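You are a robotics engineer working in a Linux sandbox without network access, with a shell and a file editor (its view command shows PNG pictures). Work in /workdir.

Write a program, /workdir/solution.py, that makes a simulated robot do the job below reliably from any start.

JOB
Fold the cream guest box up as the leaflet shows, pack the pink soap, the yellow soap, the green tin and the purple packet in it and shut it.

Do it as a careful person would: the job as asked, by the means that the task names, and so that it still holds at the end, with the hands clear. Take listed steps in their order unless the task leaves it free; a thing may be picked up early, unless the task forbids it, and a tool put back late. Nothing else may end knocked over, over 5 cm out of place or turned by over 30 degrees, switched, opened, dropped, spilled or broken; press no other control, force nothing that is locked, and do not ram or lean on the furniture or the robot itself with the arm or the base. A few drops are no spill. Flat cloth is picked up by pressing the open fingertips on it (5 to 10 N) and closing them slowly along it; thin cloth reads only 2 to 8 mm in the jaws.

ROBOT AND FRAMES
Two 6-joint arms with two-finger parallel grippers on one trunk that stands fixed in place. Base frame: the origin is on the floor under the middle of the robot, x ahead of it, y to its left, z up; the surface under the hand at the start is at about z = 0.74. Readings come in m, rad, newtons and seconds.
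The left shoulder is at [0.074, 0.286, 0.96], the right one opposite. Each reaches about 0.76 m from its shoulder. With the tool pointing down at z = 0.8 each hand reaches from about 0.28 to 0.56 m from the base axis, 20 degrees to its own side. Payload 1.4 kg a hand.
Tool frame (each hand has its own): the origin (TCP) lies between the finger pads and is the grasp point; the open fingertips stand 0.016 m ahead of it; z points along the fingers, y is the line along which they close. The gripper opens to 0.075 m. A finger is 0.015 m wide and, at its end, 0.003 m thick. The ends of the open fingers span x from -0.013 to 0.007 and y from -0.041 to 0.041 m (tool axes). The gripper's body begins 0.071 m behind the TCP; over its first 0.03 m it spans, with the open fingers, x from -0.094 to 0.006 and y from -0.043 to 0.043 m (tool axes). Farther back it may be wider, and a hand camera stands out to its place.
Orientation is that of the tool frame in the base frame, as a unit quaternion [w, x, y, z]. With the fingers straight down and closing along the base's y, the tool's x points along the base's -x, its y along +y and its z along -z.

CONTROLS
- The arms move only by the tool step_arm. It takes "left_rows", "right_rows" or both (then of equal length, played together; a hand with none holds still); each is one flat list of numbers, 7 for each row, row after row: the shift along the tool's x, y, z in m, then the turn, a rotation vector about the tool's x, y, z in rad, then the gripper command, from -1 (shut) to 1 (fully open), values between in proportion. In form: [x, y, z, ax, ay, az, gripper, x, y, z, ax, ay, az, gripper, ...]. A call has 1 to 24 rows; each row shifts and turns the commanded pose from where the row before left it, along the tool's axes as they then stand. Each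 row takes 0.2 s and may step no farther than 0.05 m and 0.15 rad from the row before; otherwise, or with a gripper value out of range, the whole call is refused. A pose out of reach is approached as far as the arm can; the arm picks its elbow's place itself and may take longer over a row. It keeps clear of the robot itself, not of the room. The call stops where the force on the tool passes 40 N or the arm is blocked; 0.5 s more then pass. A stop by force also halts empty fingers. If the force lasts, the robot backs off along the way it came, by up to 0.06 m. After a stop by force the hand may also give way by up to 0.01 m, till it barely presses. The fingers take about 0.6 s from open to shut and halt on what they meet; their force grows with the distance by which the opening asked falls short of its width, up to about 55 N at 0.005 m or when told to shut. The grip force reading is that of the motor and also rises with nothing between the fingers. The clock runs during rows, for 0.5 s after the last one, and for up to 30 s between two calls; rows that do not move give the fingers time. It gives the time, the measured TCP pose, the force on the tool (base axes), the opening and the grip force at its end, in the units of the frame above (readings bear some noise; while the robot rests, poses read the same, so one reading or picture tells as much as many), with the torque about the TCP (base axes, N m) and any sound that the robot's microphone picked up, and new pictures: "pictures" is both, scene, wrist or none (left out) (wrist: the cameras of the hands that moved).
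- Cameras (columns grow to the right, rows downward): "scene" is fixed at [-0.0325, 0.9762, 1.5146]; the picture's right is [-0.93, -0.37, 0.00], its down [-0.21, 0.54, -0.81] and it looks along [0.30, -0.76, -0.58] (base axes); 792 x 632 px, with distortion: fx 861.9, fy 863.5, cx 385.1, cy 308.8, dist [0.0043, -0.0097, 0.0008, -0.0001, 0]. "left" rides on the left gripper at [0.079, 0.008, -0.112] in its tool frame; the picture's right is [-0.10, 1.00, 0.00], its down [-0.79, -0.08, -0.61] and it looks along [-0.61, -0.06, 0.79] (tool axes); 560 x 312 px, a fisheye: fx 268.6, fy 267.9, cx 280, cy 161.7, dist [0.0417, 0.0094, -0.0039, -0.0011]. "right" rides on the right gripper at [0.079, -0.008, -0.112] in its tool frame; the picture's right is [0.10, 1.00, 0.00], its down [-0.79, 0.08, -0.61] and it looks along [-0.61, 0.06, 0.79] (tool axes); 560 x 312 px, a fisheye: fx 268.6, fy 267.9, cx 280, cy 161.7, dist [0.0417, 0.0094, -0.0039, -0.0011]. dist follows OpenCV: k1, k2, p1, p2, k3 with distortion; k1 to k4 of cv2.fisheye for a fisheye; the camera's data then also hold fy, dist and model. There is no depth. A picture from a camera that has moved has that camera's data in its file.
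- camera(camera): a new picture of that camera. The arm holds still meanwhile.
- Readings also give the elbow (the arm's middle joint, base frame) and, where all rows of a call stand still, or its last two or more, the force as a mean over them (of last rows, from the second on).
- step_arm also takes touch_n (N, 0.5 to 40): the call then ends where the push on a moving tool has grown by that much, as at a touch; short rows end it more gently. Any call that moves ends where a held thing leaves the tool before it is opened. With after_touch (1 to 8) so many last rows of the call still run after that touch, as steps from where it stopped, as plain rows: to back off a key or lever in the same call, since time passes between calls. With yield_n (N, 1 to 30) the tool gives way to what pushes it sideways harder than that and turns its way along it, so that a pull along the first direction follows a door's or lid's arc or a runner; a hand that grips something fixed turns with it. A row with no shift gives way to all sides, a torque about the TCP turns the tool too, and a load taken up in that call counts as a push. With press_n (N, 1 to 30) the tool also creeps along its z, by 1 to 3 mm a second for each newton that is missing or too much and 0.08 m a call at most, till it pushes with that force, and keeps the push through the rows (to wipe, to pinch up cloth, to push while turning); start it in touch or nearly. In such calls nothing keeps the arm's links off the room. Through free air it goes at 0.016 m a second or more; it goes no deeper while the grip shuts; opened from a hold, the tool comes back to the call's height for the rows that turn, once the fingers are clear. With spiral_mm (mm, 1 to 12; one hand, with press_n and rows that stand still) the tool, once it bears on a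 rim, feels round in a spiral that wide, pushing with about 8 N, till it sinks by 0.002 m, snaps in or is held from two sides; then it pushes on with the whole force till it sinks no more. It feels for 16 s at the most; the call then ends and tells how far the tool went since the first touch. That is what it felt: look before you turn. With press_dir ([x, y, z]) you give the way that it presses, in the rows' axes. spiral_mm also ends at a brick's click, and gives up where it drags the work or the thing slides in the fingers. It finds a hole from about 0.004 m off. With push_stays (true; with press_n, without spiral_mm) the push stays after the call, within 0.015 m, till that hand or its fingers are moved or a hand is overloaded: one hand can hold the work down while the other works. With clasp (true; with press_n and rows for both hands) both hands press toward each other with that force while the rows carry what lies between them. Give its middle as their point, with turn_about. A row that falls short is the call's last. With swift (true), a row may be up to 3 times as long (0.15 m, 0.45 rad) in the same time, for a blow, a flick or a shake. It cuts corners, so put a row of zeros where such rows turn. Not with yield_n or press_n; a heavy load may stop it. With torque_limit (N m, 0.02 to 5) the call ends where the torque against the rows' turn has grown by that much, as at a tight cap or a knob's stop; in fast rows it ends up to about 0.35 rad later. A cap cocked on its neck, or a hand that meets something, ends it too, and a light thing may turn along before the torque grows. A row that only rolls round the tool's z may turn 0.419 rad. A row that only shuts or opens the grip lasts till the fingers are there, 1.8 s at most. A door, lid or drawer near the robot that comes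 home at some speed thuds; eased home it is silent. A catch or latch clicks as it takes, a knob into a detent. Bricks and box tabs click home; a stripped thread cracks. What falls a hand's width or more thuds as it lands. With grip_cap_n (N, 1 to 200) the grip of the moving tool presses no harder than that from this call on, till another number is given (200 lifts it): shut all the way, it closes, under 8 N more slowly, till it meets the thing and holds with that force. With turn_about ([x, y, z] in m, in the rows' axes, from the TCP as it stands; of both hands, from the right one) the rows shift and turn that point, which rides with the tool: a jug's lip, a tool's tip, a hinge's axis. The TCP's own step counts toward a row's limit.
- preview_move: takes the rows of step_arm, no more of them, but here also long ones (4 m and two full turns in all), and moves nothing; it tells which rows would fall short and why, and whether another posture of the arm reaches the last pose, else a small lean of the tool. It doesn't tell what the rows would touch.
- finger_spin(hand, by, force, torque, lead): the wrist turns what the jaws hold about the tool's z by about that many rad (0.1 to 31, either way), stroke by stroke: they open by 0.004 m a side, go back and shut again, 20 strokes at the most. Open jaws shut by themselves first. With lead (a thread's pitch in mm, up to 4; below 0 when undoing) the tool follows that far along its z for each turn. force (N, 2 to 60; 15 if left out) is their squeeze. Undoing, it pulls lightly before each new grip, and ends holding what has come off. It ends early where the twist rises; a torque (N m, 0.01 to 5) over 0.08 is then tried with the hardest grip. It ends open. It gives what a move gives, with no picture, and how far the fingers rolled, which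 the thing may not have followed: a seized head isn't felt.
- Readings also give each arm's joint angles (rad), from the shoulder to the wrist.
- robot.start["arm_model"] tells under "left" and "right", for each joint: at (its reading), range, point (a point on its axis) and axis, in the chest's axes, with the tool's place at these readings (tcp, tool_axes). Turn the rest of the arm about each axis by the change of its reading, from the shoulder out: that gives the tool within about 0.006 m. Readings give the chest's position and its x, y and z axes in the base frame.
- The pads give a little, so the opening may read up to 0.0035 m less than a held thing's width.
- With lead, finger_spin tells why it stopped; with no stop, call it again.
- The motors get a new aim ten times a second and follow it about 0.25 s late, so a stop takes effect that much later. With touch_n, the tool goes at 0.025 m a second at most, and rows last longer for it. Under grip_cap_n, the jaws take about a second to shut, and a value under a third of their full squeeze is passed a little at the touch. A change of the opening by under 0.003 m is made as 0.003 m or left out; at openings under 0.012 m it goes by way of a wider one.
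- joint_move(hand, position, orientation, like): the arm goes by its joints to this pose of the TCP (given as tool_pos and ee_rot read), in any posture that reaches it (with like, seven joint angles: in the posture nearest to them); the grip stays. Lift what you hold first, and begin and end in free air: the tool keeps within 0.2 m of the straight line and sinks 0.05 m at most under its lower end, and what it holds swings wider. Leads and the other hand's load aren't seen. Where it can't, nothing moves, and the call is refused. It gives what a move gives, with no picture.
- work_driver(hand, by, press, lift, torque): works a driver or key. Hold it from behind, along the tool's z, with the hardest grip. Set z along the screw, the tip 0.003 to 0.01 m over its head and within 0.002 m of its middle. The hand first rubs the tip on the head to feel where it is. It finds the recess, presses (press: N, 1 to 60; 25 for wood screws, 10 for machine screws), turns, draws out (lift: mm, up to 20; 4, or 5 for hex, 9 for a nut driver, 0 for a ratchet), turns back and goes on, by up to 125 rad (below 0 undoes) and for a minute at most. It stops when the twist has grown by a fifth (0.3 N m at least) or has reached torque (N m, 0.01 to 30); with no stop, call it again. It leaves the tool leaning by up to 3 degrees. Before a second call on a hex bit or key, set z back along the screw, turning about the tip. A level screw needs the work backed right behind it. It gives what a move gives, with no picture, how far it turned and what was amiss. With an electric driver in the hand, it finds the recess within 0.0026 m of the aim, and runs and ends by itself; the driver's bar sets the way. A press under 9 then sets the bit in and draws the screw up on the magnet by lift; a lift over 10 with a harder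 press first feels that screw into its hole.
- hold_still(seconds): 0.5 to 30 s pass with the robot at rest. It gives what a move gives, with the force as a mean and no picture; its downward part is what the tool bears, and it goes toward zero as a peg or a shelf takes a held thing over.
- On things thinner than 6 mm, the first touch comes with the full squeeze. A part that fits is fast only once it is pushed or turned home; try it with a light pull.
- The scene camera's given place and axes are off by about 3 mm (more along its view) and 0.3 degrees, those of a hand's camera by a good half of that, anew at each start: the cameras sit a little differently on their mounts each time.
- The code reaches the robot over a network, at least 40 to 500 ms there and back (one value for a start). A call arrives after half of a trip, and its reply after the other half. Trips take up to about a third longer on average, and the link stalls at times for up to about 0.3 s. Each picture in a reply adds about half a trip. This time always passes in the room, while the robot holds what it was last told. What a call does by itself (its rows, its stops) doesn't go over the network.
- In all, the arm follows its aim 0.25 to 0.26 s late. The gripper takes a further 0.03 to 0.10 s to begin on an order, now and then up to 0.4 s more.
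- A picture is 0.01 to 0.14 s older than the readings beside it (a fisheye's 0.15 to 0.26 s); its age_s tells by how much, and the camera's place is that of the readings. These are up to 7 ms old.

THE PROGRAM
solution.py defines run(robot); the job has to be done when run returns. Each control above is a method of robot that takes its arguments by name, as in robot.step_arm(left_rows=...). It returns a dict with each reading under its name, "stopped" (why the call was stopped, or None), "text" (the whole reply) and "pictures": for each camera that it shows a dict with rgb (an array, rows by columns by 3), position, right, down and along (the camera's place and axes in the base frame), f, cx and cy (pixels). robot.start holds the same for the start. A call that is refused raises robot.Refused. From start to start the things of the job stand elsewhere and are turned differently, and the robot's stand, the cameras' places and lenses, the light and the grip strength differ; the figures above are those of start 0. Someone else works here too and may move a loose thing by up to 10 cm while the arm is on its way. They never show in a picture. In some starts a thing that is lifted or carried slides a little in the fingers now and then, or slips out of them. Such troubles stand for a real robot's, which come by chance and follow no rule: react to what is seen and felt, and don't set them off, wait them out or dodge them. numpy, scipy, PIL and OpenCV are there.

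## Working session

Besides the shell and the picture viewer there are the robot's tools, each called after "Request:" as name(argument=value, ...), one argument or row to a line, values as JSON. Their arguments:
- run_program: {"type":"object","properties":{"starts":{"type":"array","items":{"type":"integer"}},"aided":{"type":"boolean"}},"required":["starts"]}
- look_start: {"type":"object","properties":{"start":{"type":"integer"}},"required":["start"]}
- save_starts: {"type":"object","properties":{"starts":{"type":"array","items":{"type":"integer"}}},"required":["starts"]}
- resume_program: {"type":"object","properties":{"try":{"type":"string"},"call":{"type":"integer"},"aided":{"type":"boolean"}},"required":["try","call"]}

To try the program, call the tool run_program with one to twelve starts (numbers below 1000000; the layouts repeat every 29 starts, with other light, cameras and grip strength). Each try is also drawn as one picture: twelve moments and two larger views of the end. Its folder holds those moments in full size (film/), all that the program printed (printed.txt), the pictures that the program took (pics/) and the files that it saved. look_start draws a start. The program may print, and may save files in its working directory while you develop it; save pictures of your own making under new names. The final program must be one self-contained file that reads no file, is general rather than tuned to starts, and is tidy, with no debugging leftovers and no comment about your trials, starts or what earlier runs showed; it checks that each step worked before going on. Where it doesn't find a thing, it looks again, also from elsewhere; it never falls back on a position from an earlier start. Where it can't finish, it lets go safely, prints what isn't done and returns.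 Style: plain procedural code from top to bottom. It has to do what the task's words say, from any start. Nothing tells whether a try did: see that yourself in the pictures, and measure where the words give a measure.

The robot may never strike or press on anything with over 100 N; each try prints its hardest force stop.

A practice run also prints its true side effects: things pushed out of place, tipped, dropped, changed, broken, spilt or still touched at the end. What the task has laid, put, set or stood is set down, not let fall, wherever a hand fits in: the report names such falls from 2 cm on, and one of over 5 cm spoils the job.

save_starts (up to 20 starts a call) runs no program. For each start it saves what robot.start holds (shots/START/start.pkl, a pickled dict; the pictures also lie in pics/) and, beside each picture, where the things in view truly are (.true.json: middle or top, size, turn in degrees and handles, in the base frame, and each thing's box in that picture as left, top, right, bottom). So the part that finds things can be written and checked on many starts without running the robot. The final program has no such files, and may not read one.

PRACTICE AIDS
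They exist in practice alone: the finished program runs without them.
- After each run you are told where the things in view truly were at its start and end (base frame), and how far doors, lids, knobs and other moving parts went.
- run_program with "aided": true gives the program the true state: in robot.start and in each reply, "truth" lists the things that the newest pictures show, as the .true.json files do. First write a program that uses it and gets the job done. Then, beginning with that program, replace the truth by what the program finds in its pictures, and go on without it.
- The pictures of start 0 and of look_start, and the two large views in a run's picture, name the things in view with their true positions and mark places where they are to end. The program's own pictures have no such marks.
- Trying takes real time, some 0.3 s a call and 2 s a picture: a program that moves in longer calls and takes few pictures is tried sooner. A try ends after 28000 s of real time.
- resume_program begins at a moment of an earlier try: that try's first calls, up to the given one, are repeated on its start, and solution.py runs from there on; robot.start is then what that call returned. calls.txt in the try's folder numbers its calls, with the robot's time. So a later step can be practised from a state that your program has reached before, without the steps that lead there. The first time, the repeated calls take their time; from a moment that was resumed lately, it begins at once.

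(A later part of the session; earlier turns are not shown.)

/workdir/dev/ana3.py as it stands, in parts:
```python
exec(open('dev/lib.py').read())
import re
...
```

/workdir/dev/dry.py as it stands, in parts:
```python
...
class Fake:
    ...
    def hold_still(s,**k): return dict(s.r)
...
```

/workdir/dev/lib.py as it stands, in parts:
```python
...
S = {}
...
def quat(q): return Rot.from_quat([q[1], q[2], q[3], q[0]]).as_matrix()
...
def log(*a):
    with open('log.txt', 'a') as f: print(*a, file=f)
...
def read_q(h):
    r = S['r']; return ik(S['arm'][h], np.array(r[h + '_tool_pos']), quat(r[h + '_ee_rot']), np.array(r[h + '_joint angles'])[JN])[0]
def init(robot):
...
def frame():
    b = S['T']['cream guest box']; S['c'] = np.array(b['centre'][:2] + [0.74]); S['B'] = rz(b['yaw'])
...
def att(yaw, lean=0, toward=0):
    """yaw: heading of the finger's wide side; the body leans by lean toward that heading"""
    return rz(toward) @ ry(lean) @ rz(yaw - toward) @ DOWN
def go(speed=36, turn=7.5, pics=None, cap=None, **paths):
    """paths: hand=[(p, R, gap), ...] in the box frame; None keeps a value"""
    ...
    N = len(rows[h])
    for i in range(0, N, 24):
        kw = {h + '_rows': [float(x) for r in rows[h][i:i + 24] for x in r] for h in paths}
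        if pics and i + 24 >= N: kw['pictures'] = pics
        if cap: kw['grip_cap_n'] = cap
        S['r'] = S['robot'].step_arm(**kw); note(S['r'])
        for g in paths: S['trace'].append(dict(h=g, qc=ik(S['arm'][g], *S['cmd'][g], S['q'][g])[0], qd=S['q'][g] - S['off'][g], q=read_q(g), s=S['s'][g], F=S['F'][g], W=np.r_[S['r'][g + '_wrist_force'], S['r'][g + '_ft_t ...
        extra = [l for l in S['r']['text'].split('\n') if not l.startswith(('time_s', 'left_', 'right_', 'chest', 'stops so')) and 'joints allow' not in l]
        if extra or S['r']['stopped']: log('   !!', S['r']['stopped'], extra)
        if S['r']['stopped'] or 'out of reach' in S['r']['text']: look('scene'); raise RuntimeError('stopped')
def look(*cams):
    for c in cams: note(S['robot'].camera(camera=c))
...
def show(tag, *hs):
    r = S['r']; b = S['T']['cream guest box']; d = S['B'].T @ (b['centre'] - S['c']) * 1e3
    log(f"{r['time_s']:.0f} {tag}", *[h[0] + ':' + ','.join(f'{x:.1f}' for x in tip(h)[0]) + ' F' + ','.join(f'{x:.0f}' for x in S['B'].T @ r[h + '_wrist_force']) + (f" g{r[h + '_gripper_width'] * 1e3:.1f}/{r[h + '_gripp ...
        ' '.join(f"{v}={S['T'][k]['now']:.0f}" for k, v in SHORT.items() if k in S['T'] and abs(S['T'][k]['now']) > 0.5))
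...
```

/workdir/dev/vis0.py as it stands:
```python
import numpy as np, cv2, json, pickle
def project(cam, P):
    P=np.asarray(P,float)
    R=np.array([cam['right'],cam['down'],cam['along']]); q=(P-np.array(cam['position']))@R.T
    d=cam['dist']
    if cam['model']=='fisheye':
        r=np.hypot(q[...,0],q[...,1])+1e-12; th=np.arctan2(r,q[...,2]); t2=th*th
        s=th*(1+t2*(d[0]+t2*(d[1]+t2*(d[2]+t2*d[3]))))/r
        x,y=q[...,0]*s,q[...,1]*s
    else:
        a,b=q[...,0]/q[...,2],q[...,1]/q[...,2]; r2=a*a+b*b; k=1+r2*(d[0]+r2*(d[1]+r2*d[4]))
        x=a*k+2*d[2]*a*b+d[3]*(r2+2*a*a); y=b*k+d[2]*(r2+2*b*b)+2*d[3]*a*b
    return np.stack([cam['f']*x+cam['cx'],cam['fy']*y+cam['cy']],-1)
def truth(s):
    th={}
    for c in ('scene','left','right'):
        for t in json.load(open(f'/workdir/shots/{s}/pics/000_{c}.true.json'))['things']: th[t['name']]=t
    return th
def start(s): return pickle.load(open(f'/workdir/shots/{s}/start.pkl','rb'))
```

Request:
run_program(
  starts=[0,6],
  aided=true,
)

```text
start 0: the program crashed; ended at 13 s after 7 calls; force stops 1, the hardest at 40 N; side effects: none; picture: runs/013_start0/film.png
truly, at the start (base frame, m): cream guest box middle [0.377, 0.099, 0.741], turned -10.0 degrees; pink soap middle [0.31, -0.202, 0.756], turned -114.0 degrees; cream guest box inside top [0.377, 0.101, 0.743], turned -10.0 degrees; yellow soap middle [0.277, -0.279, 0.756], turned -114.0 degrees; green tin middle [0.38, -0.232, 0.755], turned -114.0 degrees; purple packet middle [0.346, -0.309, 0.756], turned -114.0 degrees; cream guest box left front ear middle [0.257, 0.032, 0.741], turned to -0.0 degrees (shut 90.0, open 0.0); cream guest box left side middle [0.272, 0.118, 0.741], turned to 0.0 degrees (shut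 90.0, open 0.0); cream guest box front wall middle [0.362, 0.014, 0.741], turned to -0.0 degrees (shut 90.0, open 0.0); cream guest box wall top middle [0.358, -0.008, 0.741], turned to -0.0 degrees (shut 90.0, open 0.0); cream guest box inner wall middle [0.354, -0.03, 0.741], turned to 0.0 degrees (shut 90.0, open 0.0); cherry wood tray middle [0.328, -0.256, 0.746], turned -114.0 degrees; cream guest box left back ear middle [0.287, 0.202, 0.741], turned to 0.0 degrees (shut 90.0, open 0.0); cream guest box back wall middle [0.392, 0.184, 0.741], turned to -0.0 degrees (shut 90.0, open 0.0); cream guest box right front ear middle [0.466, -0.005, 0.741], turned to -0.0 degrees (shut 90.0, open 0.0); cream guest box right side middle [0.481, 0.081, 0.741], turned to 0.0 degrees (shut 90.0, open 0.0)
truly, at the end (base frame, m): cream guest box middle [0.378, 0.099, 0.742], turned -10.0 degrees; pink soap middle [0.31, -0.202, 0.756], turned -114.0 degrees; cream guest box inside top [0.379, 0.101, 0.743], turned -10.0 degrees; yellow soap middle [0.277, -0.279, 0.756], turned -114.0 degrees; green tin middle [0.38, -0.232, 0.755], turned -114.0 degrees; purple packet middle [0.346, -0.309, 0.756], turned -114.0 degrees; cream guest box left side middle [0.274, 0.118, 0.742], turned to 1.4 degrees (shut 90.0, open 0.0); cream guest box left back ear middle [0.289, 0.202, 0.742], turned to 0.0 degrees (shut 90.0, open 0.0); cream guest box left front ear middle [0.259, 0.032, 0.742], turned to 0.0 degrees (shut 90.0, open 0.0); cream guest box back wall middle [0.394, 0.184, 0.742], turned to -0.0 degrees (shut 90.0, open 0.0); cream guest box front wall middle [0.363, 0.014, 0.742], turned to 0.1 degrees (shut 90.0, open 0.0); cream guest box left lid wing middle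 [0.313, 0.283, 0.742], turned to 0.0 degrees (shut 90.0, open 0.0); cream guest box wall top middle [0.359, -0.008, 0.742], turned to 0.0 degrees (shut 90.0, open 0.0); cream guest box inner wall middle [0.355, -0.03, 0.742], turned to 0.0 degrees (shut 90.0, open 0.0); cream guest box lid middle [0.408, 0.264, 0.742], turned to 0.0 degrees (shut 90.0, open 0.0); cream guest box right side middle [0.483, 0.081, 0.742], turned to 0.0 degrees (shut 90.0, open 0.0)
truly, parts that move: cream guest box left front ear turns from 90 (shut) to 0 (open) degrees: -0 at the start, -0 to -0 on the way, 0 at the end; cream guest box left side turns from 90 (shut) to 0 (open) degrees: 0 at the start, 0 to 1.4 on the way, 1.4 at the end; cream guest box front wall turns from 90 (shut) to 0 (open) degrees: -0 at the start, -0 to 0.1 on the way, 0.1 at the end; cream guest box wall top turns from 90 (shut) to 0 (open) degrees: -0 at the start, -0 to -0 on the way, 0 at the end; cream guest box inner wall turns from 90 (shut) to 0 (open) degrees: 0 at the start, 0 to 0 on the way, 0 at the end; cream guest box left back ear turns from 90 (shut) to 0 (open) degrees: 0 at the start, 0 to 0 on the way, 0 at the end; cream guest box back wall turns from 90 (shut) to 0 (open) degrees: -0 at the start, -0 to -0 on the way, -0 at the end; cream guest box right front ear turns from 90 (shut) to 0 (open) degrees: -0 at the start, -0 to -0 on the way, -0 at the end
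Traceback (most recent call last):
  File "solution.py", line 153, in run
    go(left=[(N,att(-90,np.degrees(np.arctan2(e[1],e[0])),0),np.linalg.norm(e))],turn=1.5); show(f'a {a}','left')
    ~~^^^^^^^^^^^^^^^^^^^^^^^^^^^^^^^^^^^^^^^^^^^^^^^^^^^^^^^^^^^^^^^^^^^^^^^^^^^^^^^^^^^^
  File "solution.py", line 118, in go
    if S['r']['stopped'] or 'out of reach' in S['r']['text']: look('scene'); raise RuntimeError('stopped')
                                                                             ^^^^^^^^^^^^^^^^^^^^^^^^^^^^^
RuntimeError: stopped

start 6: the program ran to its end; ended at 30 s after 20 calls; force stops 0; side effects: none; picture: runs/013_start6/film.png
truly, at the start (base frame, m): cream guest box middle [0.41, 0.105, 0.741], turned 7.0 degrees; pink soap middle [0.299, -0.165, 0.756], turned -81.0 degrees; cream guest box inside top [0.409, 0.107, 0.743], turned 7.0 degrees; yellow soap middle [0.313, -0.248, 0.756], turned -81.0 degrees; green tin middle [0.374, -0.153, 0.755], turned -81.0 degrees; purple packet middle [0.388, -0.236, 0.756], turned -81.0 degrees; cream guest box left side middle [0.304, 0.093, 0.741], turned to 0.0 degrees (shut 90.0, open 0.0); cream guest box left front ear middle [0.315, 0.006, 0.741], turned to -0.0 degrees (shut 90.0, open 0.0); cream guest box left back ear middle [0.294, 0.178, 0.741], turned to 0.0 degrees (shut 90.0, open 0.0); cream guest box front wall middle [0.42, 0.02, 0.741], turned to -0.0 degrees (shut 90.0, open 0.0); cream guest box wall top middle [0.422, -0.003, 0.741], turned to -0.0 degrees (shut 90.0, open 0.0); cream guest box inner wall middle [0.425, -0.025, 0.741], turned to 0.0 degrees (shut 90.0, open 0.0); cream guest box back wall middle [0.399, 0.191, 0.741], turned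 to -0.0 degrees (shut 90.0, open 0.0); cherry wood tray middle [0.343, -0.2, 0.746], turned -81.0 degrees; cream guest box left lid wing middle [0.294, 0.262, 0.741], turned to 0.0 degrees (shut 90.0, open 0.0); cream guest box lid middle [0.39, 0.271, 0.741], turned to 0.0 degrees (shut 90.0, open 0.0)
truly, at the end (base frame, m): cream guest box middle [0.399, 0.103, 0.742], turned 6.0 degrees; pink soap middle [0.299, -0.165, 0.756], turned -81.0 degrees; cream guest box inside top [0.399, 0.105, 0.743], turned 6.0 degrees; yellow soap middle [0.313, -0.248, 0.756], turned -81.0 degrees; green tin middle [0.374, -0.153, 0.755], turned -81.0 degrees; purple packet middle [0.388, -0.236, 0.756], turned -81.0 degrees; cream guest box left side middle [0.293, 0.093, 0.742], turned to 0.0 degrees (shut 90.0, open 0.0); cream guest box left back ear middle [0.285, 0.178, 0.742], turned to 0.0 degrees (shut 90.0, open 0.0); cream guest box left front ear middle [0.302, 0.006, 0.742], turned to 0.0 degrees (shut 90.0, open 0.0); cream guest box back wall middle [0.39, 0.189, 0.741], turned to -0.0 degrees (shut 90.0, open 0.0); cream guest box front wall middle [0.408, 0.018, 0.742], turned to 0.0 degrees (shut 90.0, open 0.0); cream guest box wall top middle [0.41, -0.005, 0.742], turned to 0.0 degrees (shut 90.0, open 0.0); cream guest box left lid wing middle [0.286, 0.262, 0.742], turned to 0.0 degrees (shut 90.0, open 0.0); cream guest box inner wall middle [0.412, -0.027, 0.742], turned to -0.0 degrees (shut 90.0, open 0.0); cream guest box lid middle [0.382, 0.27, 0.741], turned to 0.0 degrees (shut 90.0, open 0.0); cream guest box right side middle [0.504, 0.114, 0.742], turned to 0.0 degrees (shut 90.0, open 0.0)
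truly, parts that move: cream guest box left side turns from 90 (shut) to 0 (open) degrees: 0 at the start, 0 to 15.4 on the way, 0 at the end; cream guest box left front ear turns from 90 (shut) to 0 (open) degrees: -0 at the start, -0 to -0 on the way, 0 at the end; cream guest box left back ear turns from 90 (shut) to 0 (open) degrees: 0 at the start, 0 to 0 on the way, 0 at the end; cream guest box front wall turns from 90 (shut) to 0 (open) degrees: -0 at the start, -0 to -0 on the way, 0 at the end; cream guest box wall top turns from 90 (shut) to 0 (open) degrees: -0 at the start, -0 to -0 on the way, 0 at the end; cream guest box inner wall turns from 90 (shut) to 0 (open) degrees: 0 at the start, 0 to 0 on the way, -0 at the end; cream guest box back wall turns from 90 (shut) to 0 (open) degrees: -0 at the start, -0 to -0 on the way, -0 at the end; cream guest box left lid wing turns from 90 (shut) to 0 (open) degrees: 0 at the start, 0 to 0 on the way, 0 at the end
```

```bash
cd /workdir && tail -n 30 runs/013*/log.txt
```

```text
==> runs/013_start0/log.txt <==
8 down l:-73.4,10.0,3.5 F2,1,19 g63.8/0 
10 shut l:-79.8,10.4,3.4 F0,-1,17 g46.2/12 LS=1
   !! stopped in row 2 (left hand): the force on the tool passed its limit at 40 N (the readings are from after the stop); the commanded pose is now the measured one ['stopped in row 2 (left hand): the force on the tool passed its limit at 40 N (the readings are from after the stop); the commanded pose is now the measured one']

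==> runs/013_start6/log.txt <==
7 down l:-73.7,11.1,3.6 F2,1,23 g63.7/0 
9 shut l:-75.0,11.4,3.6 F-0,1,21 g51.1/10 
10 a 3 l:-74.9,11.5,3.6 F-2,1,19 g51.1/10 LS=3
11 a 6 l:-75.3,11.4,3.6 F-0,-1,18 g50.8/9 LS=6
12 a 9 l:-75.3,11.5,3.7 F-1,1,18 g50.8/8 LS=9
14 a 12 l:-75.4,11.8,3.7 F-2,-1,20 g50.8/8 LS=12
14 a 16 l:-75.5,11.6,4.0 F-2,-0,19 g50.4/7 LS=15
16 a 20 l:-78.4,11.8,4.1 F-0,-2,19 g36.7/0 box [-4 -1  1] 6.0 0 
17 a 25 l:-85.8,11.0,5.0 F1,-1,16 g15.1/0 box [-9 -1  1] 6.0 0 
18 a 30 l:-91.4,11.2,5.4 F1,-1,13 box [-13  -1   1] 6.0 0 
20 a 38 l:-91.6,11.6,6.0 F3,-2,12 box [-13  -1   1] 6.0 0 
24 off l:-71.8,9.8,60.4 F3,-2,0 g74.9/0 box [-11  -1   2] 6.0 0 
24 later box [-11  -1   2] 6.0 0 
```

```bash
cd /workdir && ls runs/013_start6/pics runs/013_start6/film runs/013_start0/pics; cat runs/013_start0/calls.txt; cat > dev/mont.py <<'E'
import sys,cv2,numpy as np
# mont.py cols width files[:x0,y0,x1,y1]...
cols=int(sys.argv[1]); w=int(sys.argv[2]); ims=[]
for f in sys.argv[3:]:
    f,*c=f.split(':'); im=cv2.imread(f)
    if c: x0,y0,x1,y1=map(int,c[0].split(',')); im=im[y0:y1,x0:x1]
    ims.append(cv2.resize(im,(w,int(im.shape[0]*w/im.shape[1])),interpolation=cv2.INTER_AREA if im.shape[1]>w else cv2.INTER_CUBIC))
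h=max(i.shape[0] for i in ims); ims=[np.pad(i,((0,h-i.shape[0]),(0,0),(0,0))) for i in ims]
while len(ims)%cols: ims.append(0*ims[0])
cv2.imwrite('/workdir/v/a.jpg',np.vstack([np.hstack(ims[i:i+cols]) for i in range(0,len(ims),cols)]))
E
python3 dev/mont.py 2 700 $(ls runs/013_start6/pics/*left.png | sed -n 2p) $(ls runs/013_start0/pics/*left.png | sed -n 2p)
```

```text
runs/013_start0/pics:
000_left.json
000_left.png
000_right.json
000_right.png
000_scene.json
000_scene.png
006_left.json
006_left.png
008_scene.json
008_scene.png

runs/013_start6/film:
00_0s.png
01_7s.png
02_7s.png
03_12s.png
04_18s.png
05_18s.png
06_20s.png
07_20s.png
08_29s.png
09_29s.png
10_29s.png
11_30s.png

runs/013_start6/pics:
000_left.json
000_left.png
000_right.json
000_right.png
000_scene.json
000_scene.png
006_left.json
006_left.png
018_left.json
018_left.png
019_scene.json
019_scene.png
024_scene.json
024_scene.png
1 3.6 s step_arm
2 4.9 s step_arm
3 7.7 s step_arm
4 10.5 s step_arm
5 10.9 s camera
6 12.4 s step_arm
7 12.9 s camera
```

View /workdir/v/a.jpg

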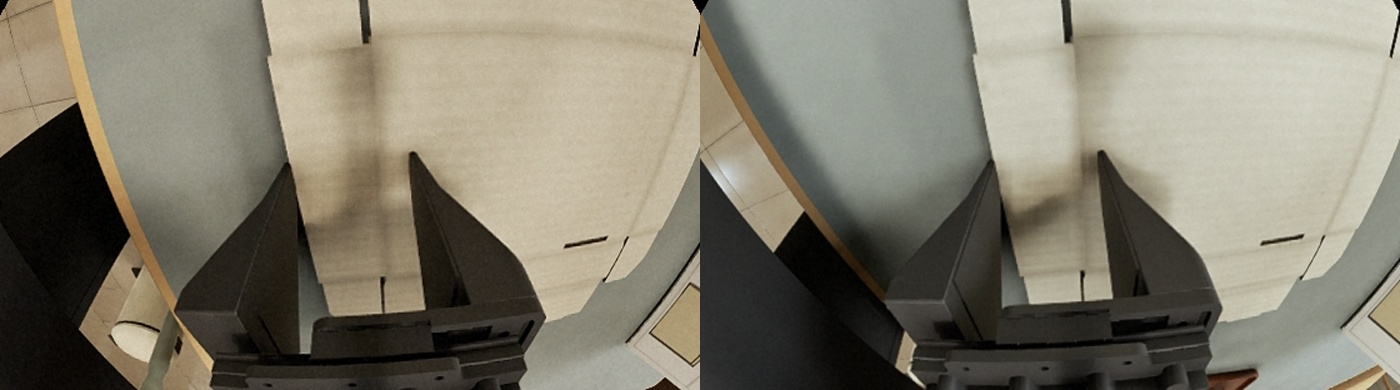

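```bash
cd /workdir && python3 - <<'E'
s=open('dev/lib.py').read()
s=s.replace("log('   !!', S['r']['stopped'], extra)","log('   !!', extra)")
s=s.replace("""        if S['r']['stopped'] or 'out of reach' in S['r']['text']: look('scene'); raise RuntimeError('stopped')
""","""        if S['r']['stopped'] or 'out of reach' in S['r']['text']:
            for g in paths:
                S['cmd'][g] = (np.array(S['r'][g + '_tool_pos']), quat(S['r'][g + '_ee_rot'])); S['q'][g] = read_q(g) + S['off'][g]; S['F'][g] = np.zeros(3)
            S['stops'] = S.get('stops', 0) + 1
            if S['stops'] > 5: raise RuntimeError('stopped')
            return False
    return True
def run(robot):
    init(robot)
    try: main(robot)
    except RuntimeError as e: log('ERR', e)
N = None
""")
open('dev/lib.py','w').write(s)
E
cat > dev/e3.py <<'E'
def pinch(h,xin,cap,press,angles,y=10):
    go(left=[([xin,y,2.7],att(-90,3,180),xin+133),(N,N,N,[0,0,-press])],speed=4); show('down','left')
    S['shut']['left']=True
    go(left=[(N,N,xin+126)]+[(N,)]*5,cap=cap); show('shut','left')
    d=xin+86.5
    for a in angles:
        e=np.array([d+39.5*np.cos(np.radians(a)),39.5*np.sin(np.radians(a))-2.7])
        go(left=[(N,att(-90,np.degrees(np.arctan2(e[1],e[0])),0),np.linalg.norm(e),[0,0,-press])],turn=1.5); show(f'a {a}','left')
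    S['shut']['left']=False
    go(left=[(N,N,xin+136),(N,),(N,)]); show('open','left')
def main(robot):
    cap,press,xin={0.377:(12,15,-72),0.41:(10,20,-72),0.461:(4,12,-66),0.403:(15,25,-78)}[S['key']]
    go(left=[([-100,10,80],att(-90,3,180),75)])
    S['side']['left']=np.sign(att(-90)[0,1])
    go(left=[([xin,10,15],N,xin+136)])
    pinch('left',xin,cap,press,(5,10))
    pinch('left',xin,cap,press,(10,15))
    pinch('left',xin,cap,press,(10,15,20))
    pinch('left',xin,cap,press,(10,20,25))
    pinch('left',xin,cap,press,(10,20,30))
    look('left','scene')
    go(left=[(N,N,75,[0,0,0]),(N,),(N,)]); go(left=[([xin,10,60],att(-90,3,180))]); show('off','left')
    robot.hold_still(seconds=10); look('scene'); show('later')
E
cat dev/lib.py dev/e3.py > solution.py; for n in 0; do python3 dev/dry.py $n | grep -v '^q'; done
```

```text
calls 32 time 55
```

Request:
run_program(
  starts=[0],
  aided=true,
)

```text
start 0: the program ran to its end; ended at 74 s after 36 calls; force stops 0; side effects: none; picture: runs/014_start0/film.png
truly, at the start (base frame, m): cream guest box middle [0.377, 0.099, 0.741], turned -10.0 degrees; pink soap middle [0.31, -0.202, 0.756], turned -114.0 degrees; cream guest box inside top [0.377, 0.101, 0.743], turned -10.0 degrees; yellow soap middle [0.277, -0.279, 0.756], turned -114.0 degrees; green tin middle [0.38, -0.232, 0.755], turned -114.0 degrees; purple packet middle [0.346, -0.309, 0.756], turned -114.0 degrees; cream guest box left front ear middle [0.257, 0.032, 0.741], turned to -0.0 degrees (shut 90.0, open 0.0); cream guest box left side middle [0.272, 0.118, 0.741], turned to 0.0 degrees (shut 90.0, open 0.0); cream guest box front wall middle [0.362, 0.014, 0.741], turned to -0.0 degrees (shut 90.0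, open 0.0); cream guest box wall top middle [0.358, -0.008, 0.741], turned to -0.0 degrees (shut 90.0, open 0.0); cream guest box inner wall middle [0.354, -0.03, 0.741], turned to 0.0 degrees (shut 90.0, open 0.0); cherry wood tray middle [0.328, -0.256, 0.746], turned -114.0 degrees; cream guest box left back ear middle [0.287, 0.202, 0.741], turned to 0.0 degrees (shut 90.0, open 0.0); cream guest box back wall middle [0.392, 0.184, 0.741], turned to -0.0 degrees (shut 90.0, open 0.0); cream guest box right front ear middle [0.466, -0.005, 0.741], turned to -0.0 degrees (shut 90.0, open 0.0); cream guest box right side middle [0.481, 0.081, 0.741], turned to 0.0 degrees (shut 90.0, open 0.0)
truly, at the end (base frame, m): cream guest box middle [0.367, 0.098, 0.742], turned -11.0 degrees; pink soap middle [0.31, -0.202, 0.756], turned -114.0 degrees; cream guest box inside top [0.368, 0.1, 0.743], turned -11.0 degrees; yellow soap middle [0.277, -0.279, 0.756], turned -114.0 degrees; green tin middle [0.38, -0.232, 0.755], turned -114.0 degrees; purple packet middle [0.346, -0.309, 0.756], turned -114.0 degrees; cream guest box left side middle [0.263, 0.119, 0.742], turned to 0.1 degrees (shut 90.0, open 0.0); cream guest box left back ear middle [0.28, 0.203, 0.742], turned to 0.1 degrees (shut 90.0, open 0.0); cream guest box left front ear middle [0.247, 0.033, 0.742], turned to 0.1 degrees (shut 90.0, open 0.0); cream guest box back wall middle [0.384, 0.183, 0.742], turned to -0.0 degrees (shut 90.0, open 0.0); cream guest box front wall middle [0.351, 0.014, 0.742], turned to 0.0 degrees (shut 90.0, open 0.0); cream guest box wall top middle [0.346, -0.009, 0.742], turned to -0.0 degrees (shut 90.0, open 0.0); cream guest box left lid wing middle [0.305, 0.283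, 0.742], turned to 0.0 degrees (shut 90.0, open 0.0); cream guest box inner wall middle [0.342, -0.031, 0.742], turned to -0.0 degrees (shut 90.0, open 0.0); cream guest box lid middle [0.399, 0.263, 0.741], turned to 0.0 degrees (shut 90.0, open 0.0); cream guest box right side middle [0.471, 0.078, 0.742], turned to 0.0 degrees (shut 90.0, open 0.0)
truly, parts that move: cream guest box left front ear turns from 90 (shut) to 0 (open) degrees: -0 at the start, -0 to 0.1 on the way, 0.1 at the end; cream guest box left side turns from 90 (shut) to 0 (open) degrees: 0 at the start, 0 to 9.7 on the way, 0.1 at the end; cream guest box front wall turns from 90 (shut) to 0 (open) degrees: -0 at the start, -0 to 0.1 on the way, 0 at the end; cream guest box wall top turns from 90 (shut) to 0 (open) degrees: -0 at the start, -0 to -0 on the way, -0 at the end; cream guest box inner wall turns from 90 (shut) to 0 (open) degrees: 0 at the start, 0 to 0 on the way, -0 at the end; cream guest box left back ear turns from 90 (shut) to 0 (open) degrees: 0 at the start, 0 to 0.1 on the way, 0.1 at the end; cream guest box back wall turns from 90 (shut) to 0 (open) degrees: -0 at the start, -0 to -0 on the way, -0 at the end; cream guest box right front ear turns from 90 (shut) to 0 (open) degrees: -0 at the start, -0 to -0 on the way, -0 at the end
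```

```bash
cd /workdir && tail -n 50 runs/014*/log.txt
```

```text
8 down l:-74.4,12.0,3.4 F-1,0,19 g60.9/0 
10 shut l:-76.1,11.4,3.3 F0,-0,16 g49.5/15 
11 a 5 l:-76.5,11.4,3.5 F-2,-0,15 g49.1/14 LS=5
13 a 10 l:-76.8,11.5,3.4 F-2,-1,14 g49.0/13 LS=10
14 open l:-76.8,10.9,3.5 F0,-1,15 g63.8/0 
16 down l:-76.6,10.6,3.2 F-0,-1,18 g60.9/0 
18 shut l:-77.8,10.9,3.5 F-1,-1,17 g49.1/15 box [-3 -1  1] -10.0 0 
20 a 10 l:-78.6,11.2,3.5 F-1,-1,15 g48.6/13 box [-3 -1  1] -10.0 0 LS=10
22 a 15 l:-81.4,11.0,3.9 F-1,0,15 g34.3/0 box [-5 -1  1] -10.0 0 
24 open l:-81.9,11.0,3.6 F1,0,15 g64.1/0 box [-6 -1  1] -10.0 0 
25 down l:-81.8,10.0,3.1 F-1,-2,20 g60.9/0 box [-6 -1  1] -10.0 0 
27 shut l:-82.7,9.9,3.2 F-0,-2,18 g48.3/15 box [-7 -1  1] -10.0 0 
29 a 10 l:-86.1,8.9,3.6 F-1,0,15 g31.1/0 box [-9 -3  1] -11.0 0 
31 a 15 l:-93.5,9.5,4.1 F1,-0,13 box [-16  -4   1] -11.0 0 
32 a 20 l:-94.1,9.3,4.2 F1,0,11 box [-16  -4   1] -11.0 0 
34 open l:-91.5,9.1,3.8 F-0,-0,15 g63.6/0 box [-15  -4   1] -11.0 0 
36 down l:-91.0,8.9,3.5 F-3,-2,21 g60.2/0 box [-16  -4   1] -11.0 0 
38 shut l:-93.1,8.5,3.3 F-1,1,21 g35.5/5 box [-17  -4   1] -11.0 0 
40 a 10 l:-101.3,8.1,3.7 F-0,0,16 box [-20  -6   1] -12.0 0 
42 a 20 l:-102.3,8.4,4.2 F2,-0,10 box [-20  -6   1] -12.0 0 
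44 a 25 l:-102.9,8.3,4.3 F-0,0,11 box [-20  -6   1] -12.0 0 
45 open l:-100.8,8.9,4.1 F-0,-2,14 g63.2/0 box [-21  -5   1] -11.0 0 
47 down l:-100.0,8.2,3.3 F-3,-2,23 g59.7/0 box [-21  -5   1] -12.0 0 
49 shut l:-101.8,7.5,3.3 F-3,-1,18 g30.1/0 box [-21  -6   1] -12.0 0 
51 a 10 l:-105.6,6.7,3.5 F-0,0,17 box [-23  -6   1] -12.0 0 
53 a 20 l:-106.1,8.4,3.9 F-1,1,13 box [-24  -6   1] -12.0 0 
55 a 30 l:-107.1,7.5,4.7 F-1,2,9 box [-24  -6   1] -12.0 0 
57 open l:-104.2,9.0,4.1 F-0,-3,14 g63.6/0 box [-23  -6   1] -12.0 0 
62 off l:-72.3,9.4,59.3 F2,-1,-0 g73.3/0 box [-10  -3   2] -11.0 0 
62 later box [-10  -3   2] -11.0 0 
```

```bash
cd /workdir && cat > dev/e3.py <<'E'
def pinch(h,xin,cap,press,angles,y=10,lean=3.5,turn=3):
    frame()
    go(left=[([xin,y,12],att(-90,lean,180),xin+133)])
    go(left=[([xin,y,2.7],),(N,N,N,[0,0,-press])],speed=4); show(f'--- {cap} {press} {lean} down','left')
    S['shut']['left']=True
    go(left=[(N,N,xin+126)]+[(N,)]*5,cap=cap); show('shut','left')
    d=xin+86.5
    for aa in angles:
        w=[]
        for a in aa:
            e=np.array([d+39.5*np.cos(np.radians(a)),39.5*np.sin(np.radians(a))-2.7])
            w.append((N,att(-90,np.degrees(np.arctan2(e[1],e[0])),0),np.linalg.norm(e),[0,0,-press]))
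        go(left=w,turn=turn); show(f'a {a}','left')
        if S['T']['left side']['now']<a/2: break
    S['shut']['left']=False
    go(left=[(N,N,xin+136),(N,),(N,)]); show('open','left')
    go(left=[(N,N,N,[0,0,0]),([xin,y,50],att(-90,lean,180))]); show('off')
    return S['T']['left side']['now']>5
def main(robot):
    xin=-72
    go(left=[([-100,10,80],att(-90,3,180),75)])
    S['side']['left']=np.sign(att(-90)[0,1])
    for cap,press,lean in ((2,8,3.5),(3,8,3.5),(4,10,3.5),(5,10,4.5),(7,12,4.5),(10,15,4.5)):
        if pinch('left',xin,cap,press,[(5,10),(15,20),(25,30),(35,40)],lean=lean): break
    look('left','scene')
    robot.hold_still(seconds=10); look('scene'); show('later')
E
cat dev/lib.py dev/e3.py > solution.py; for n in 0; do python3 dev/dry.py $n | grep -v '^q'; done
```

```text
calls 37 time 66
```

Request:
run_program(
  starts=[0],
  aided=true,
)

```text
start 0: the program ran to its end; ended at 104 s after 48 calls; force stops 0; side effects: none; picture: runs/015_start0/film.png
truly, at the start (base frame, m): cream guest box middle [0.377, 0.099, 0.741], turned -10.0 degrees; pink soap middle [0.31, -0.202, 0.756], turned -114.0 degrees; cream guest box inside top [0.377, 0.101, 0.743], turned -10.0 degrees; yellow soap middle [0.277, -0.279, 0.756], turned -114.0 degrees; green tin middle [0.38, -0.232, 0.755], turned -114.0 degrees; purple packet middle [0.346, -0.309, 0.756], turned -114.0 degrees; cream guest box left front ear middle [0.257, 0.032, 0.741], turned to -0.0 degrees (shut 90.0, open 0.0); cream guest box left side middle [0.272, 0.118, 0.741], turned to 0.0 degrees (shut 90.0, open 0.0); cream guest box front wall middle [0.362, 0.014, 0.741], turned to -0.0 degrees (shut 90.0, open 0.0); cream guest box wall top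 middle [0.358, -0.008, 0.741], turned to -0.0 degrees (shut 90.0, open 0.0); cream guest box inner wall middle [0.354, -0.03, 0.741], turned to 0.0 degrees (shut 90.0, open 0.0); cherry wood tray middle [0.328, -0.256, 0.746], turned -114.0 degrees; cream guest box left back ear middle [0.287, 0.202, 0.741], turned to 0.0 degrees (shut 90.0, open 0.0); cream guest box back wall middle [0.392, 0.184, 0.741], turned to -0.0 degrees (shut 90.0, open 0.0); cream guest box right front ear middle [0.466, -0.005, 0.741], turned to -0.0 degrees (shut 90.0, open 0.0); cream guest box right side middle [0.481, 0.081, 0.741], turned to 0.0 degrees (shut 90.0, open 0.0)
truly, at the end (base frame, m): cream guest box middle [0.348, 0.1, 0.742], turned -12.0 degrees; pink soap middle [0.31, -0.202, 0.756], turned -114.0 degrees; cream guest box inside top [0.348, 0.102, 0.743], turned -12.0 degrees; yellow soap middle [0.277, -0.279, 0.756], turned -114.0 degrees; green tin middle [0.38, -0.232, 0.755], turned -114.0 degrees; purple packet middle [0.346, -0.309, 0.756], turned -114.0 degrees; cream guest box left side middle [0.245, 0.121, 0.746], turned to 13.4 degrees (shut 90.0, open 0.0); cream guest box left back ear middle [0.262, 0.205, 0.746], turned to 0.0 degrees (shut 90.0, open 0.0); cream guest box left front ear middle [0.227, 0.035, 0.746], turned to 0.0 degrees (shut 90.0, open 0.0); cream guest box back wall middle [0.365, 0.184, 0.742], turned to 0.0 degrees (shut 90.0, open 0.0); cream guest box front wall middle [0.331, 0.015, 0.742], turned to 0.0 degrees (shut 90.0, open 0.0); cream guest box left lid wing middle [0.288, 0.286, 0.742], turned to 0.0 degrees (shut 90.0, open 0.0); cream guest box wall top middle [0.326, -0.007, 0.742], turned to -0.0 degrees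 (shut 90.0, open 0.0); cream guest box inner wall middle [0.322, -0.029, 0.742], turned to -0.0 degrees (shut 90.0, open 0.0); cream guest box lid middle [0.382, 0.264, 0.742], turned to -0.0 degrees (shut 90.0, open 0.0); cream guest box right side middle [0.452, 0.079, 0.742], turned to 0.0 degrees (shut 90.0, open 0.0)
truly, parts that move: cream guest box left front ear turns from 90 (shut) to 0 (open) degrees: -0 at the start, -0 to -0 on the way, 0 at the end; cream guest box left side turns from 90 (shut) to 0 (open) degrees: 0 at the start, 0 to 30.2 on the way, 13.4 at the end; cream guest box front wall turns from 90 (shut) to 0 (open) degrees: -0 at the start, -0 to -0 on the way, 0 at the end; cream guest box wall top turns from 90 (shut) to 0 (open) degrees: -0 at the start, -0 to -0 on the way, -0 at the end; cream guest box inner wall turns from 90 (shut) to 0 (open) degrees: 0 at the start, 0 to 0 on the way, -0 at the end; cream guest box left back ear turns from 90 (shut) to 0 (open) degrees: 0 at the start, 0 to 0 on the way, 0 at the end; cream guest box back wall turns from 90 (shut) to 0 (open) degrees: -0 at the start, -0 to 0.1 on the way, 0 at the end; cream guest box right front ear turns from 90 (shut) to 0 (open) degrees: -0 at the start, -0 to -0 on the way, -0 at the end
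```

```bash
cd /workdir && tail -n 50 runs/015*/log.txt
```

```text
7 --- 2 8 3.5 down l:-73.7,10.2,3.4 F3,1,10 g60.9/0 
9 shut l:-76.7,10.6,3.0 F-0,-0,10 g49.8/5 
11 a 10 l:-77.1,10.9,3.2 F-2,0,9 g49.5/4 LS=10
13 a 20 l:-80.7,11.1,3.6 F-3,1,5 g36.6/0 box [-4 -1  1] -10.0 0 
14 open l:-81.2,10.6,3.4 F0,-2,8 g64.3/0 box [-5 -1  1] -10.0 0 
16 off box [-5 -1  2] -10.0 0 
20 --- 3 8 3.5 down l:-73.2,10.7,3.9 F1,0,10 g60.2/0 
22 shut l:-76.9,11.3,2.8 F-1,-1,10 g48.8/4 
25 a 10 l:-84.5,10.9,3.4 F-0,2,8 g20.2/1 box [-7 -1  1] -11.0 0 
27 open l:-82.8,10.0,3.2 F-0,-1,10 g63.8/0 box [-6 -1  1] -10.0 0 
28 off box [-6 -1  2] -10.0 0 
32 --- 4 10 3.5 down l:-73.3,8.6,4.0 F2,0,14 g59.7/0 
34 shut l:-77.0,9.5,3.2 F-2,-0,13 g48.5/4 LS=1
37 a 10 l:-80.5,9.4,3.3 F-2,-1,11 g35.7/0 box [-3 -1  1] -11.0 0 
39 open l:-80.1,8.7,3.3 F0,-0,12 g63.6/0 box [-3 -2  1] -11.0 0 
41 off box [-3 -1  2] -11.0 0 
45 --- 5 10 4.5 down l:-74.7,9.0,4.5 F2,-0,15 g59.5/0 
47 shut l:-83.2,9.7,3.1 F-1,-0,14 g41.7/9 
48 a 10 l:-84.0,9.9,3.3 F-2,-1,10 g41.5/6 LS=10
51 a 20 l:-87.7,10.4,3.8 F-1,1,8 g28.1/0 box [-3 -2  1] -11.0 0 
52 open l:-87.1,9.8,3.7 F1,-1,11 g64.1/0 box [-4 -2  1] -11.0 0 
55 off 
58 --- 7 12 4.5 down l:-73.8,9.9,4.8 F3,0,16 g60.2/0 
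60 shut l:-81.5,10.2,3.3 F-0,-2,15 g45.2/11 
62 a 10 l:-81.8,10.6,3.5 F-1,0,10 g44.9/9 LS=11
64 a 20 l:-82.7,10.9,4.0 F0,-1,11 g44.4/7 LS=20
67 a 30 l:-89.1,10.9,4.9 F1,0,9 g19.9/0 box [-6 -1  1] -11.0 0 LS=4
68 open l:-89.9,10.3,4.2 F1,-1,11 g63.2/0 box [-8 -2  1] -11.0 0 LS=4
71 off box [-5 -1  2] -11.0 0 LS=4
   !! ["left hand out of reach, approached as far as the arm can: row 7 (row 7: the arm would meet the robot's body; short by 0.004 m and 0.017 rad)"]
75 --- 10 15 4.5 down l:-74.0,9.9,5.0 F3,-1,18 g60.4/0 LS=4
77 shut l:-82.8,11.0,2.0 F-2,-1,15 g44.9/7 LS=4
80 a 10 l:-84.6,12.4,1.7 F1,-1,26 g44.7/6 LS=12
82 a 20 l:-86.9,12.7,2.7 F1,-2,25 g42.7/12 LS=21
84 a 30 l:-87.7,12.2,3.7 F3,-1,23 g42.0/9 LS=30
86 a 40 l:-95.3,12.0,4.6 F6,-1,21 g23.5/0 box [-5 -1  1] -11.0 0 LS=13
88 open l:-97.6,11.8,3.9 F7,-2,21 g63.8/0 box [-8 -1  1] -12.0 0 LS=13
90 off box [-8 -1  2] -12.0 0 LS=13
90 later box [-8 -1  2] -12.0 0 LS=13
```

```bash
cd /workdir
cat > dev/e3.py <<'E'
def pinch(h,press,more,y=10,lean=3.5,turn=3,xin=-70,top=14):
    frame()
    go(left=[([xin,y,12],att(-90,lean,180),xin+132)])
    go(left=[([xin,y,2.7],),(N,N,N,[0,0,-press])],speed=4)
    x=xin-5; g=x+124
    go(left=[([x,y,2.7],N,g),(N,)],speed=1.7); show(f'--- {press} {more} {lean} shut','left')
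    w=[]
    for a in np.linspace(0,top,4)[1:]:
        x-=more
        e=np.array([x+84.5+39.5*np.cos(np.radians(a)),39.5*np.sin(np.radians(a))-2.7])
        w.append(([x,y,2.7],att(-90,np.degrees(np.arctan2(e[1],e[0])),0),np.linalg.norm(e) if more else N,[0,0,-press]))
    go(left=w,turn=turn); show(f'a {a}','left')
    go(left=[(N,)]*10); show(f'a {a}','left')
    go(left=[(N,N,xin+136),(N,),(N,),(N,N,N,[0,0,0]),([xin,y,20],att(-90,lean,180))]); show('off')
def two(f,lean,y=10):
    frame(); 
    go(left=[([-132,y,12],att(-90,lean,180),60)])
    go(left=[([-132,y,0],),(N,N,N,[0,0,-2]),([-126,y,0],N,N,[2,0,-2]),(N,N,N,[f+2,0,-2])],speed=3); show(f'--- two {f} {lean}','left','right')
    go(left=[([-126,y,0],N,N,[f,0,0]),([-126,y,4],N,N,[f,0,.5]),([-125,y,9],N,N,[f,0,1])],speed=2); show('up','left')
    go(left=[(N,)]*10); show('hold','left')
    go(left=[(N,N,N,[0,0,0]),([-135,y,12],)]); show('off')
def main(robot):
    go(left=[([-100,10,80],att(-90,3,180),75)])
    S['side']['left']=np.sign(att(-90)[0,1])
    for press,more,lean in ((6,0,3.5),(12,0,3.5),(6,3,3.5),(12,3,3.5),(8,0,5),(8,3,5)):
        pinch('left',press,more,lean=lean)
    S['side']['left']*=-1
    go(left=[([-132,10,30],att(-90,20,180))]); go(right=[([60,-10,80],att(0,40,-80),0)])
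    go(right=[([60,-10,15],),([60,-10,3],),(N,N,N,[0,0,-20])])
    for f,lean in ((3,15),(6,15),(3,30),(6,30),(3,45),(6,45)):
        two(f,lean,y=-10)
    look('left','scene')
E
cat dev/lib.py dev/e3.py > solution.py; for n in 26; do python3 dev/dry.py $n | grep -v '^q'; done
```

```text
LIMIT right [ 60. -10.  80.] -9 [24.6 73.1 35.1 59.7 48.3 27.9]
LIMIT right [ 60. -10.  15.] -9 [24.6 91.3 11.2 64.2 48.5 28.3]
LIMIT right [ 60. -10.   3.] -9 [24.6 92.5 11.2 62.9 48.5 28.3]
LIMIT right [ 60. -10.   3.] -9 [ 24.8 100.7  15.3  63.7  63.8  26.6]
call 45 arms,shelfL,shelfR,tableL,tableR [  6.9 127.4 203.7  62.3  28.8] [array([-135.,  -10.,   12.]), array([ 38.2, -18.1,   3.5])]
call 50 arms,shelfL,shelfR,tableL,tableR [ -2.5 127.4 203.7  62.3  28.8] [array([-135.,  -10.,   12.]), array([ 38.2, -18.1,   3.5])]
calls 70 time 142
```

```bash
cd /workdir && sed -i 's/\[60,-10,/[50,-40,/g; s/att(0,40,-80)/att(0,35,-90)/; s/y=-10)/y=-25)/' dev/e3.py && cat dev/lib.py dev/e3.py > solution.py; for n in 26; do python3 dev/dry.py $n | grep -v '^q'; done
```

```text
call 45 arms,shelfL,shelfR,tableL,tableR [  6.7 128.5 240.1  62.3  40.6] [array([-135.,  -25.,   12.]), array([ 50., -40.,   3.])]
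call 50 arms,shelfL,shelfR,tableL,tableR [ -3.1 128.5 240.1  62.3  40.6] [array([-135.,  -25.,   12.]), array([ 50., -40.,   3.])]
calls 70 time 142
```

```bash
cd /workdir && sed -i 's/y=-25)/y=-5)/; s/\[50,-40,/[60,-40,/g' dev/e3.py && cat dev/lib.py dev/e3.py > solution.py; for n in 26; do python3 dev/dry.py $n | grep -v '^q'; done
```

```text
LIMIT right [ 60. -40.  80.] -9 [23.3 71.3 34.2 58.5 54.7 26.5]
calls 70 time 141
```

Request:
run_program(
  starts=[26],
  aided=true,
)

```text
start 26: the program ran to its end; ended at 87 s after 47 calls; force stops 0; side effects: guest box is still touched; picture: runs/016_start26/film.png
truly, at the start (base frame, m): cream guest box middle [0.461, 0.06, 0.741], turned 4.0 degrees; pink soap middle [0.365, -0.309, 0.756], turned 40.0 degrees; cream guest box inside top [0.46, 0.061, 0.743], turned 4.0 degrees; yellow soap middle [0.429, -0.255, 0.756], turned 40.0 degrees; green tin middle [0.316, -0.251, 0.755], turned 40.0 degrees; purple packet middle [0.38, -0.197, 0.756], turned 40.0 degrees; cream guest box left side middle [0.355, 0.053, 0.741], turned to 0.0 degrees (shut 90.0, open 0.0); cream guest box left front ear middle [0.361, -0.035, 0.741], turned to -0.0 degrees (shut 90.0, open 0.0); cream guest box left back ear middle [0.349, 0.138, 0.741], turned to 0.0 degrees (shut 90.0, open 0.0); cherry wood tray middle [0.372, -0.253, 0.746], turned 40.0 degrees; cream guest box left lid wing middle [0.353, 0.223, 0.741], turned to 0.0 degrees (shut 90.0, open 0.0); cream guest box front wall middle [0.466, -0.026, 0.741], turned to -0.0 degrees (shut 90.0, open 0.0); cream guest box back wall middle [0.455, 0.146, 0.741], turned to -0.0 degrees (shut 90.0, open 0.0); cream guest box wall top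 middle [0.468, -0.049, 0.741], turned to -0.0 degrees (shut 90.0, open 0.0); cream guest box inner wall middle [0.469, -0.072, 0.741], turned to 0.0 degrees (shut 90.0, open 0.0); cream guest box lid middle [0.45, 0.227, 0.741], turned to 0.0 degrees (shut 90.0, open 0.0)
truly, at the end (base frame, m): cream guest box middle [0.457, 0.059, 0.741], turned 4.0 degrees; pink soap middle [0.365, -0.309, 0.756], turned 40.0 degrees; cream guest box inside top [0.457, 0.061, 0.743], turned 4.0 degrees; yellow soap middle [0.429, -0.255, 0.756], turned 40.0 degrees; green tin middle [0.316, -0.251, 0.755], turned 40.0 degrees; purple packet middle [0.38, -0.197, 0.756], turned 40.0 degrees; cream guest box left side middle [0.351, 0.052, 0.742], turned to 0.3 degrees (shut 90.0, open 0.0); cream guest box right front ear middle [0.568, -0.021, 0.742], turned to 0.0 degrees (shut 90.0, open 0.0); cream guest box front wall middle [0.463, -0.027, 0.742], turned to 0.0 degrees (shut 90.0, open 0.0); cream guest box right side middle [0.563, 0.066, 0.742], turned to 0.0 degrees (shut 90.0, open 0.0); cream guest box wall top middle [0.464, -0.05, 0.742], turned to -0.0 degrees (shut 90.0, open 0.0); cream guest box left back ear middle [0.345, 0.137, 0.742], turned to 0.0 degrees (shut 90.0, open 0.0); cream guest box inner wall middle [0.466, -0.072, 0.742], turned to -0.0 degrees (shut 90.0, open 0.0); cream guest box left front ear middle [0.357, -0.035, 0.742], turned to 0.0 degrees (shut 90.0, open 0.0); cream guest box back wall middle [0.451, 0.145, 0.741], turned to 0.0 degrees (shut 90.0, open 0.0); cream guest box right back ear middle [0.557, 0.152, 0.742], turned to 0.0 degrees (shut 90.0, open 0.0)
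truly, parts that move: cream guest box left side turns from 90 (shut) to 0 (open) degrees: 0 at the start, 0 to 1.4 on the way, 0.3 at the end; cream guest box left front ear turns from 90 (shut) to 0 (open) degrees: -0 at the start, -0 to -0 on the way, 0 at the end; cream guest box left back ear turns from 90 (shut) to 0 (open) degrees: 0 at the start, 0 to 0 on the way, 0 at the end; cream guest box left lid wing turns from 90 (shut) to 0 (open) degrees: 0 at the start, 0 to 0 on the way, 0 at the end; cream guest box front wall turns from 90 (shut) to 0 (open) degrees: -0 at the start, -0 to 0.1 on the way, 0 at the end; cream guest box back wall turns from 90 (shut) to 0 (open) degrees: -0 at the start, -0 to -0 on the way, 0 at the end; cream guest box wall top turns from 90 (shut) to 0 (open) degrees: -0 at the start, -0 to -0 on the way, -0 at the end; cream guest box inner wall turns from 90 (shut) to 0 (open) degrees: 0 at the start, 0 to 0 on the way, -0 at the end
```

```bash
cd /workdir && tail -n 50 runs/016*/log.txt
```

```text
7 --- 6 0 3.5 shut l:-77.3,11.2,1.6 F-2,-0,6 g49.2/4 
9 a 14.0 l:-78.5,11.8,2.4 F-3,2,8 g48.5/0 
12 a 14.0 l:-78.4,11.4,2.6 F-1,0,6 g48.5/0 
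14 off 
19 --- 12 0 3.5 shut l:-77.8,9.8,1.9 F-2,0,12 g50.3/8 LS=1
20 a 14.0 l:-78.5,10.9,2.1 F-3,2,13 g48.8/0 
23 a 14.0 l:-78.0,10.9,2.3 F-0,1,11 g48.8/0 
26 off 
30 --- 6 3 3.5 shut l:-77.2,10.7,1.6 F-1,0,5 g50.0/5 
32 a 14.0 l:-83.5,10.8,2.4 F-1,2,3 g41.1/0 LS=1
35 a 14.0 l:-83.3,10.6,2.5 F1,0,4 g41.1/0 LS=1
37 off LS=1
42 --- 12 3 3.5 shut l:-76.4,8.9,2.0 F-1,-0,13 g50.0/5 LS=1
44 a 14.0 l:-82.8,9.5,2.8 F1,-2,12 g39.6/0 
46 a 14.0 l:-82.9,8.6,2.7 F0,-1,11 g39.6/0 
49 off 
54 --- 8 0 5 shut l:-81.5,9.4,2.1 F1,-2,7 g49.2/0 
55 a 14.0 l:-81.1,11.1,2.4 F-1,1,8 g49.2/0 
58 a 14.0 l:-80.9,11.0,2.5 F0,-0,8 g49.2/0 
60 off 
65 --- 8 3 5 shut l:-81.0,9.7,1.9 F-0,-0,9 g48.8/0 
67 a 14.0 l:-83.8,10.3,2.4 F-2,1,7 g39.6/0 
70 a 14.0 l:-83.8,10.1,2.5 F-1,2,7 g39.6/0 
72 off 
LIMIT right [ 60. -40.  80.] -9 [23.3 83.  10.3 71.9 54.7 26.2]
LIMIT right [ 60. -40.  15.] 0.0017526374635239636 [23.4 94.1  2.1 68.4 54.7 26.3]
LIMIT right [ 60. -40.   3.] -0.009795564544454575 [23.4 95.8  1.4 67.4 54.7 26.3]
LIMIT right [ 60. -40.   3.] 1.1662812231402753e-05 [ 23.5 103.7   5.4  67.7  68.1  23.2]
   !! ['left hand out of reach, approached as far as the arm can: row 1 (row 1: the arm would meet the other arm; short by 0.019 m and 0.07 rad)']
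   !! ['left hand out of reach, approached as far as the arm can: row 1 (row 1: the arm would meet the other arm; short by 0.005 m and 0.0 rad)']
81 --- two 3 15 l:-132.2,5.7,25.2 F-1,2,0 g59.6/0 r:65.1,-39.7,9.5 F-1,-1,22 
   !! ['left hand out of reach, approached as far as the arm can: row 1 (row 1: the arm would meet the other arm; short by 0.004 m and 0.0 rad)']
82 up l:-132.0,5.9,24.6 F0,0,-0 g59.6/0 
84 hold l:-131.1,5.4,25.1 F0,1,0 g59.6/0 
   !! ['left hand out of reach, approached as far as the arm can: row 2 (row 2: the arm would meet the other arm; short by 0.022 m and 0.0 rad)']
85 off 
   !! ['left hand out of reach, approached as far as the arm can: row 1 (row 1: the arm would meet the other arm; short by 0.02 m and 0.07 rad)']
   !! ['left hand out of reach, approached as far as the arm can: row 1 (row 1: the arm would meet the other arm; short by 0.005 m and 0.0 rad)']
ERR stopped
```

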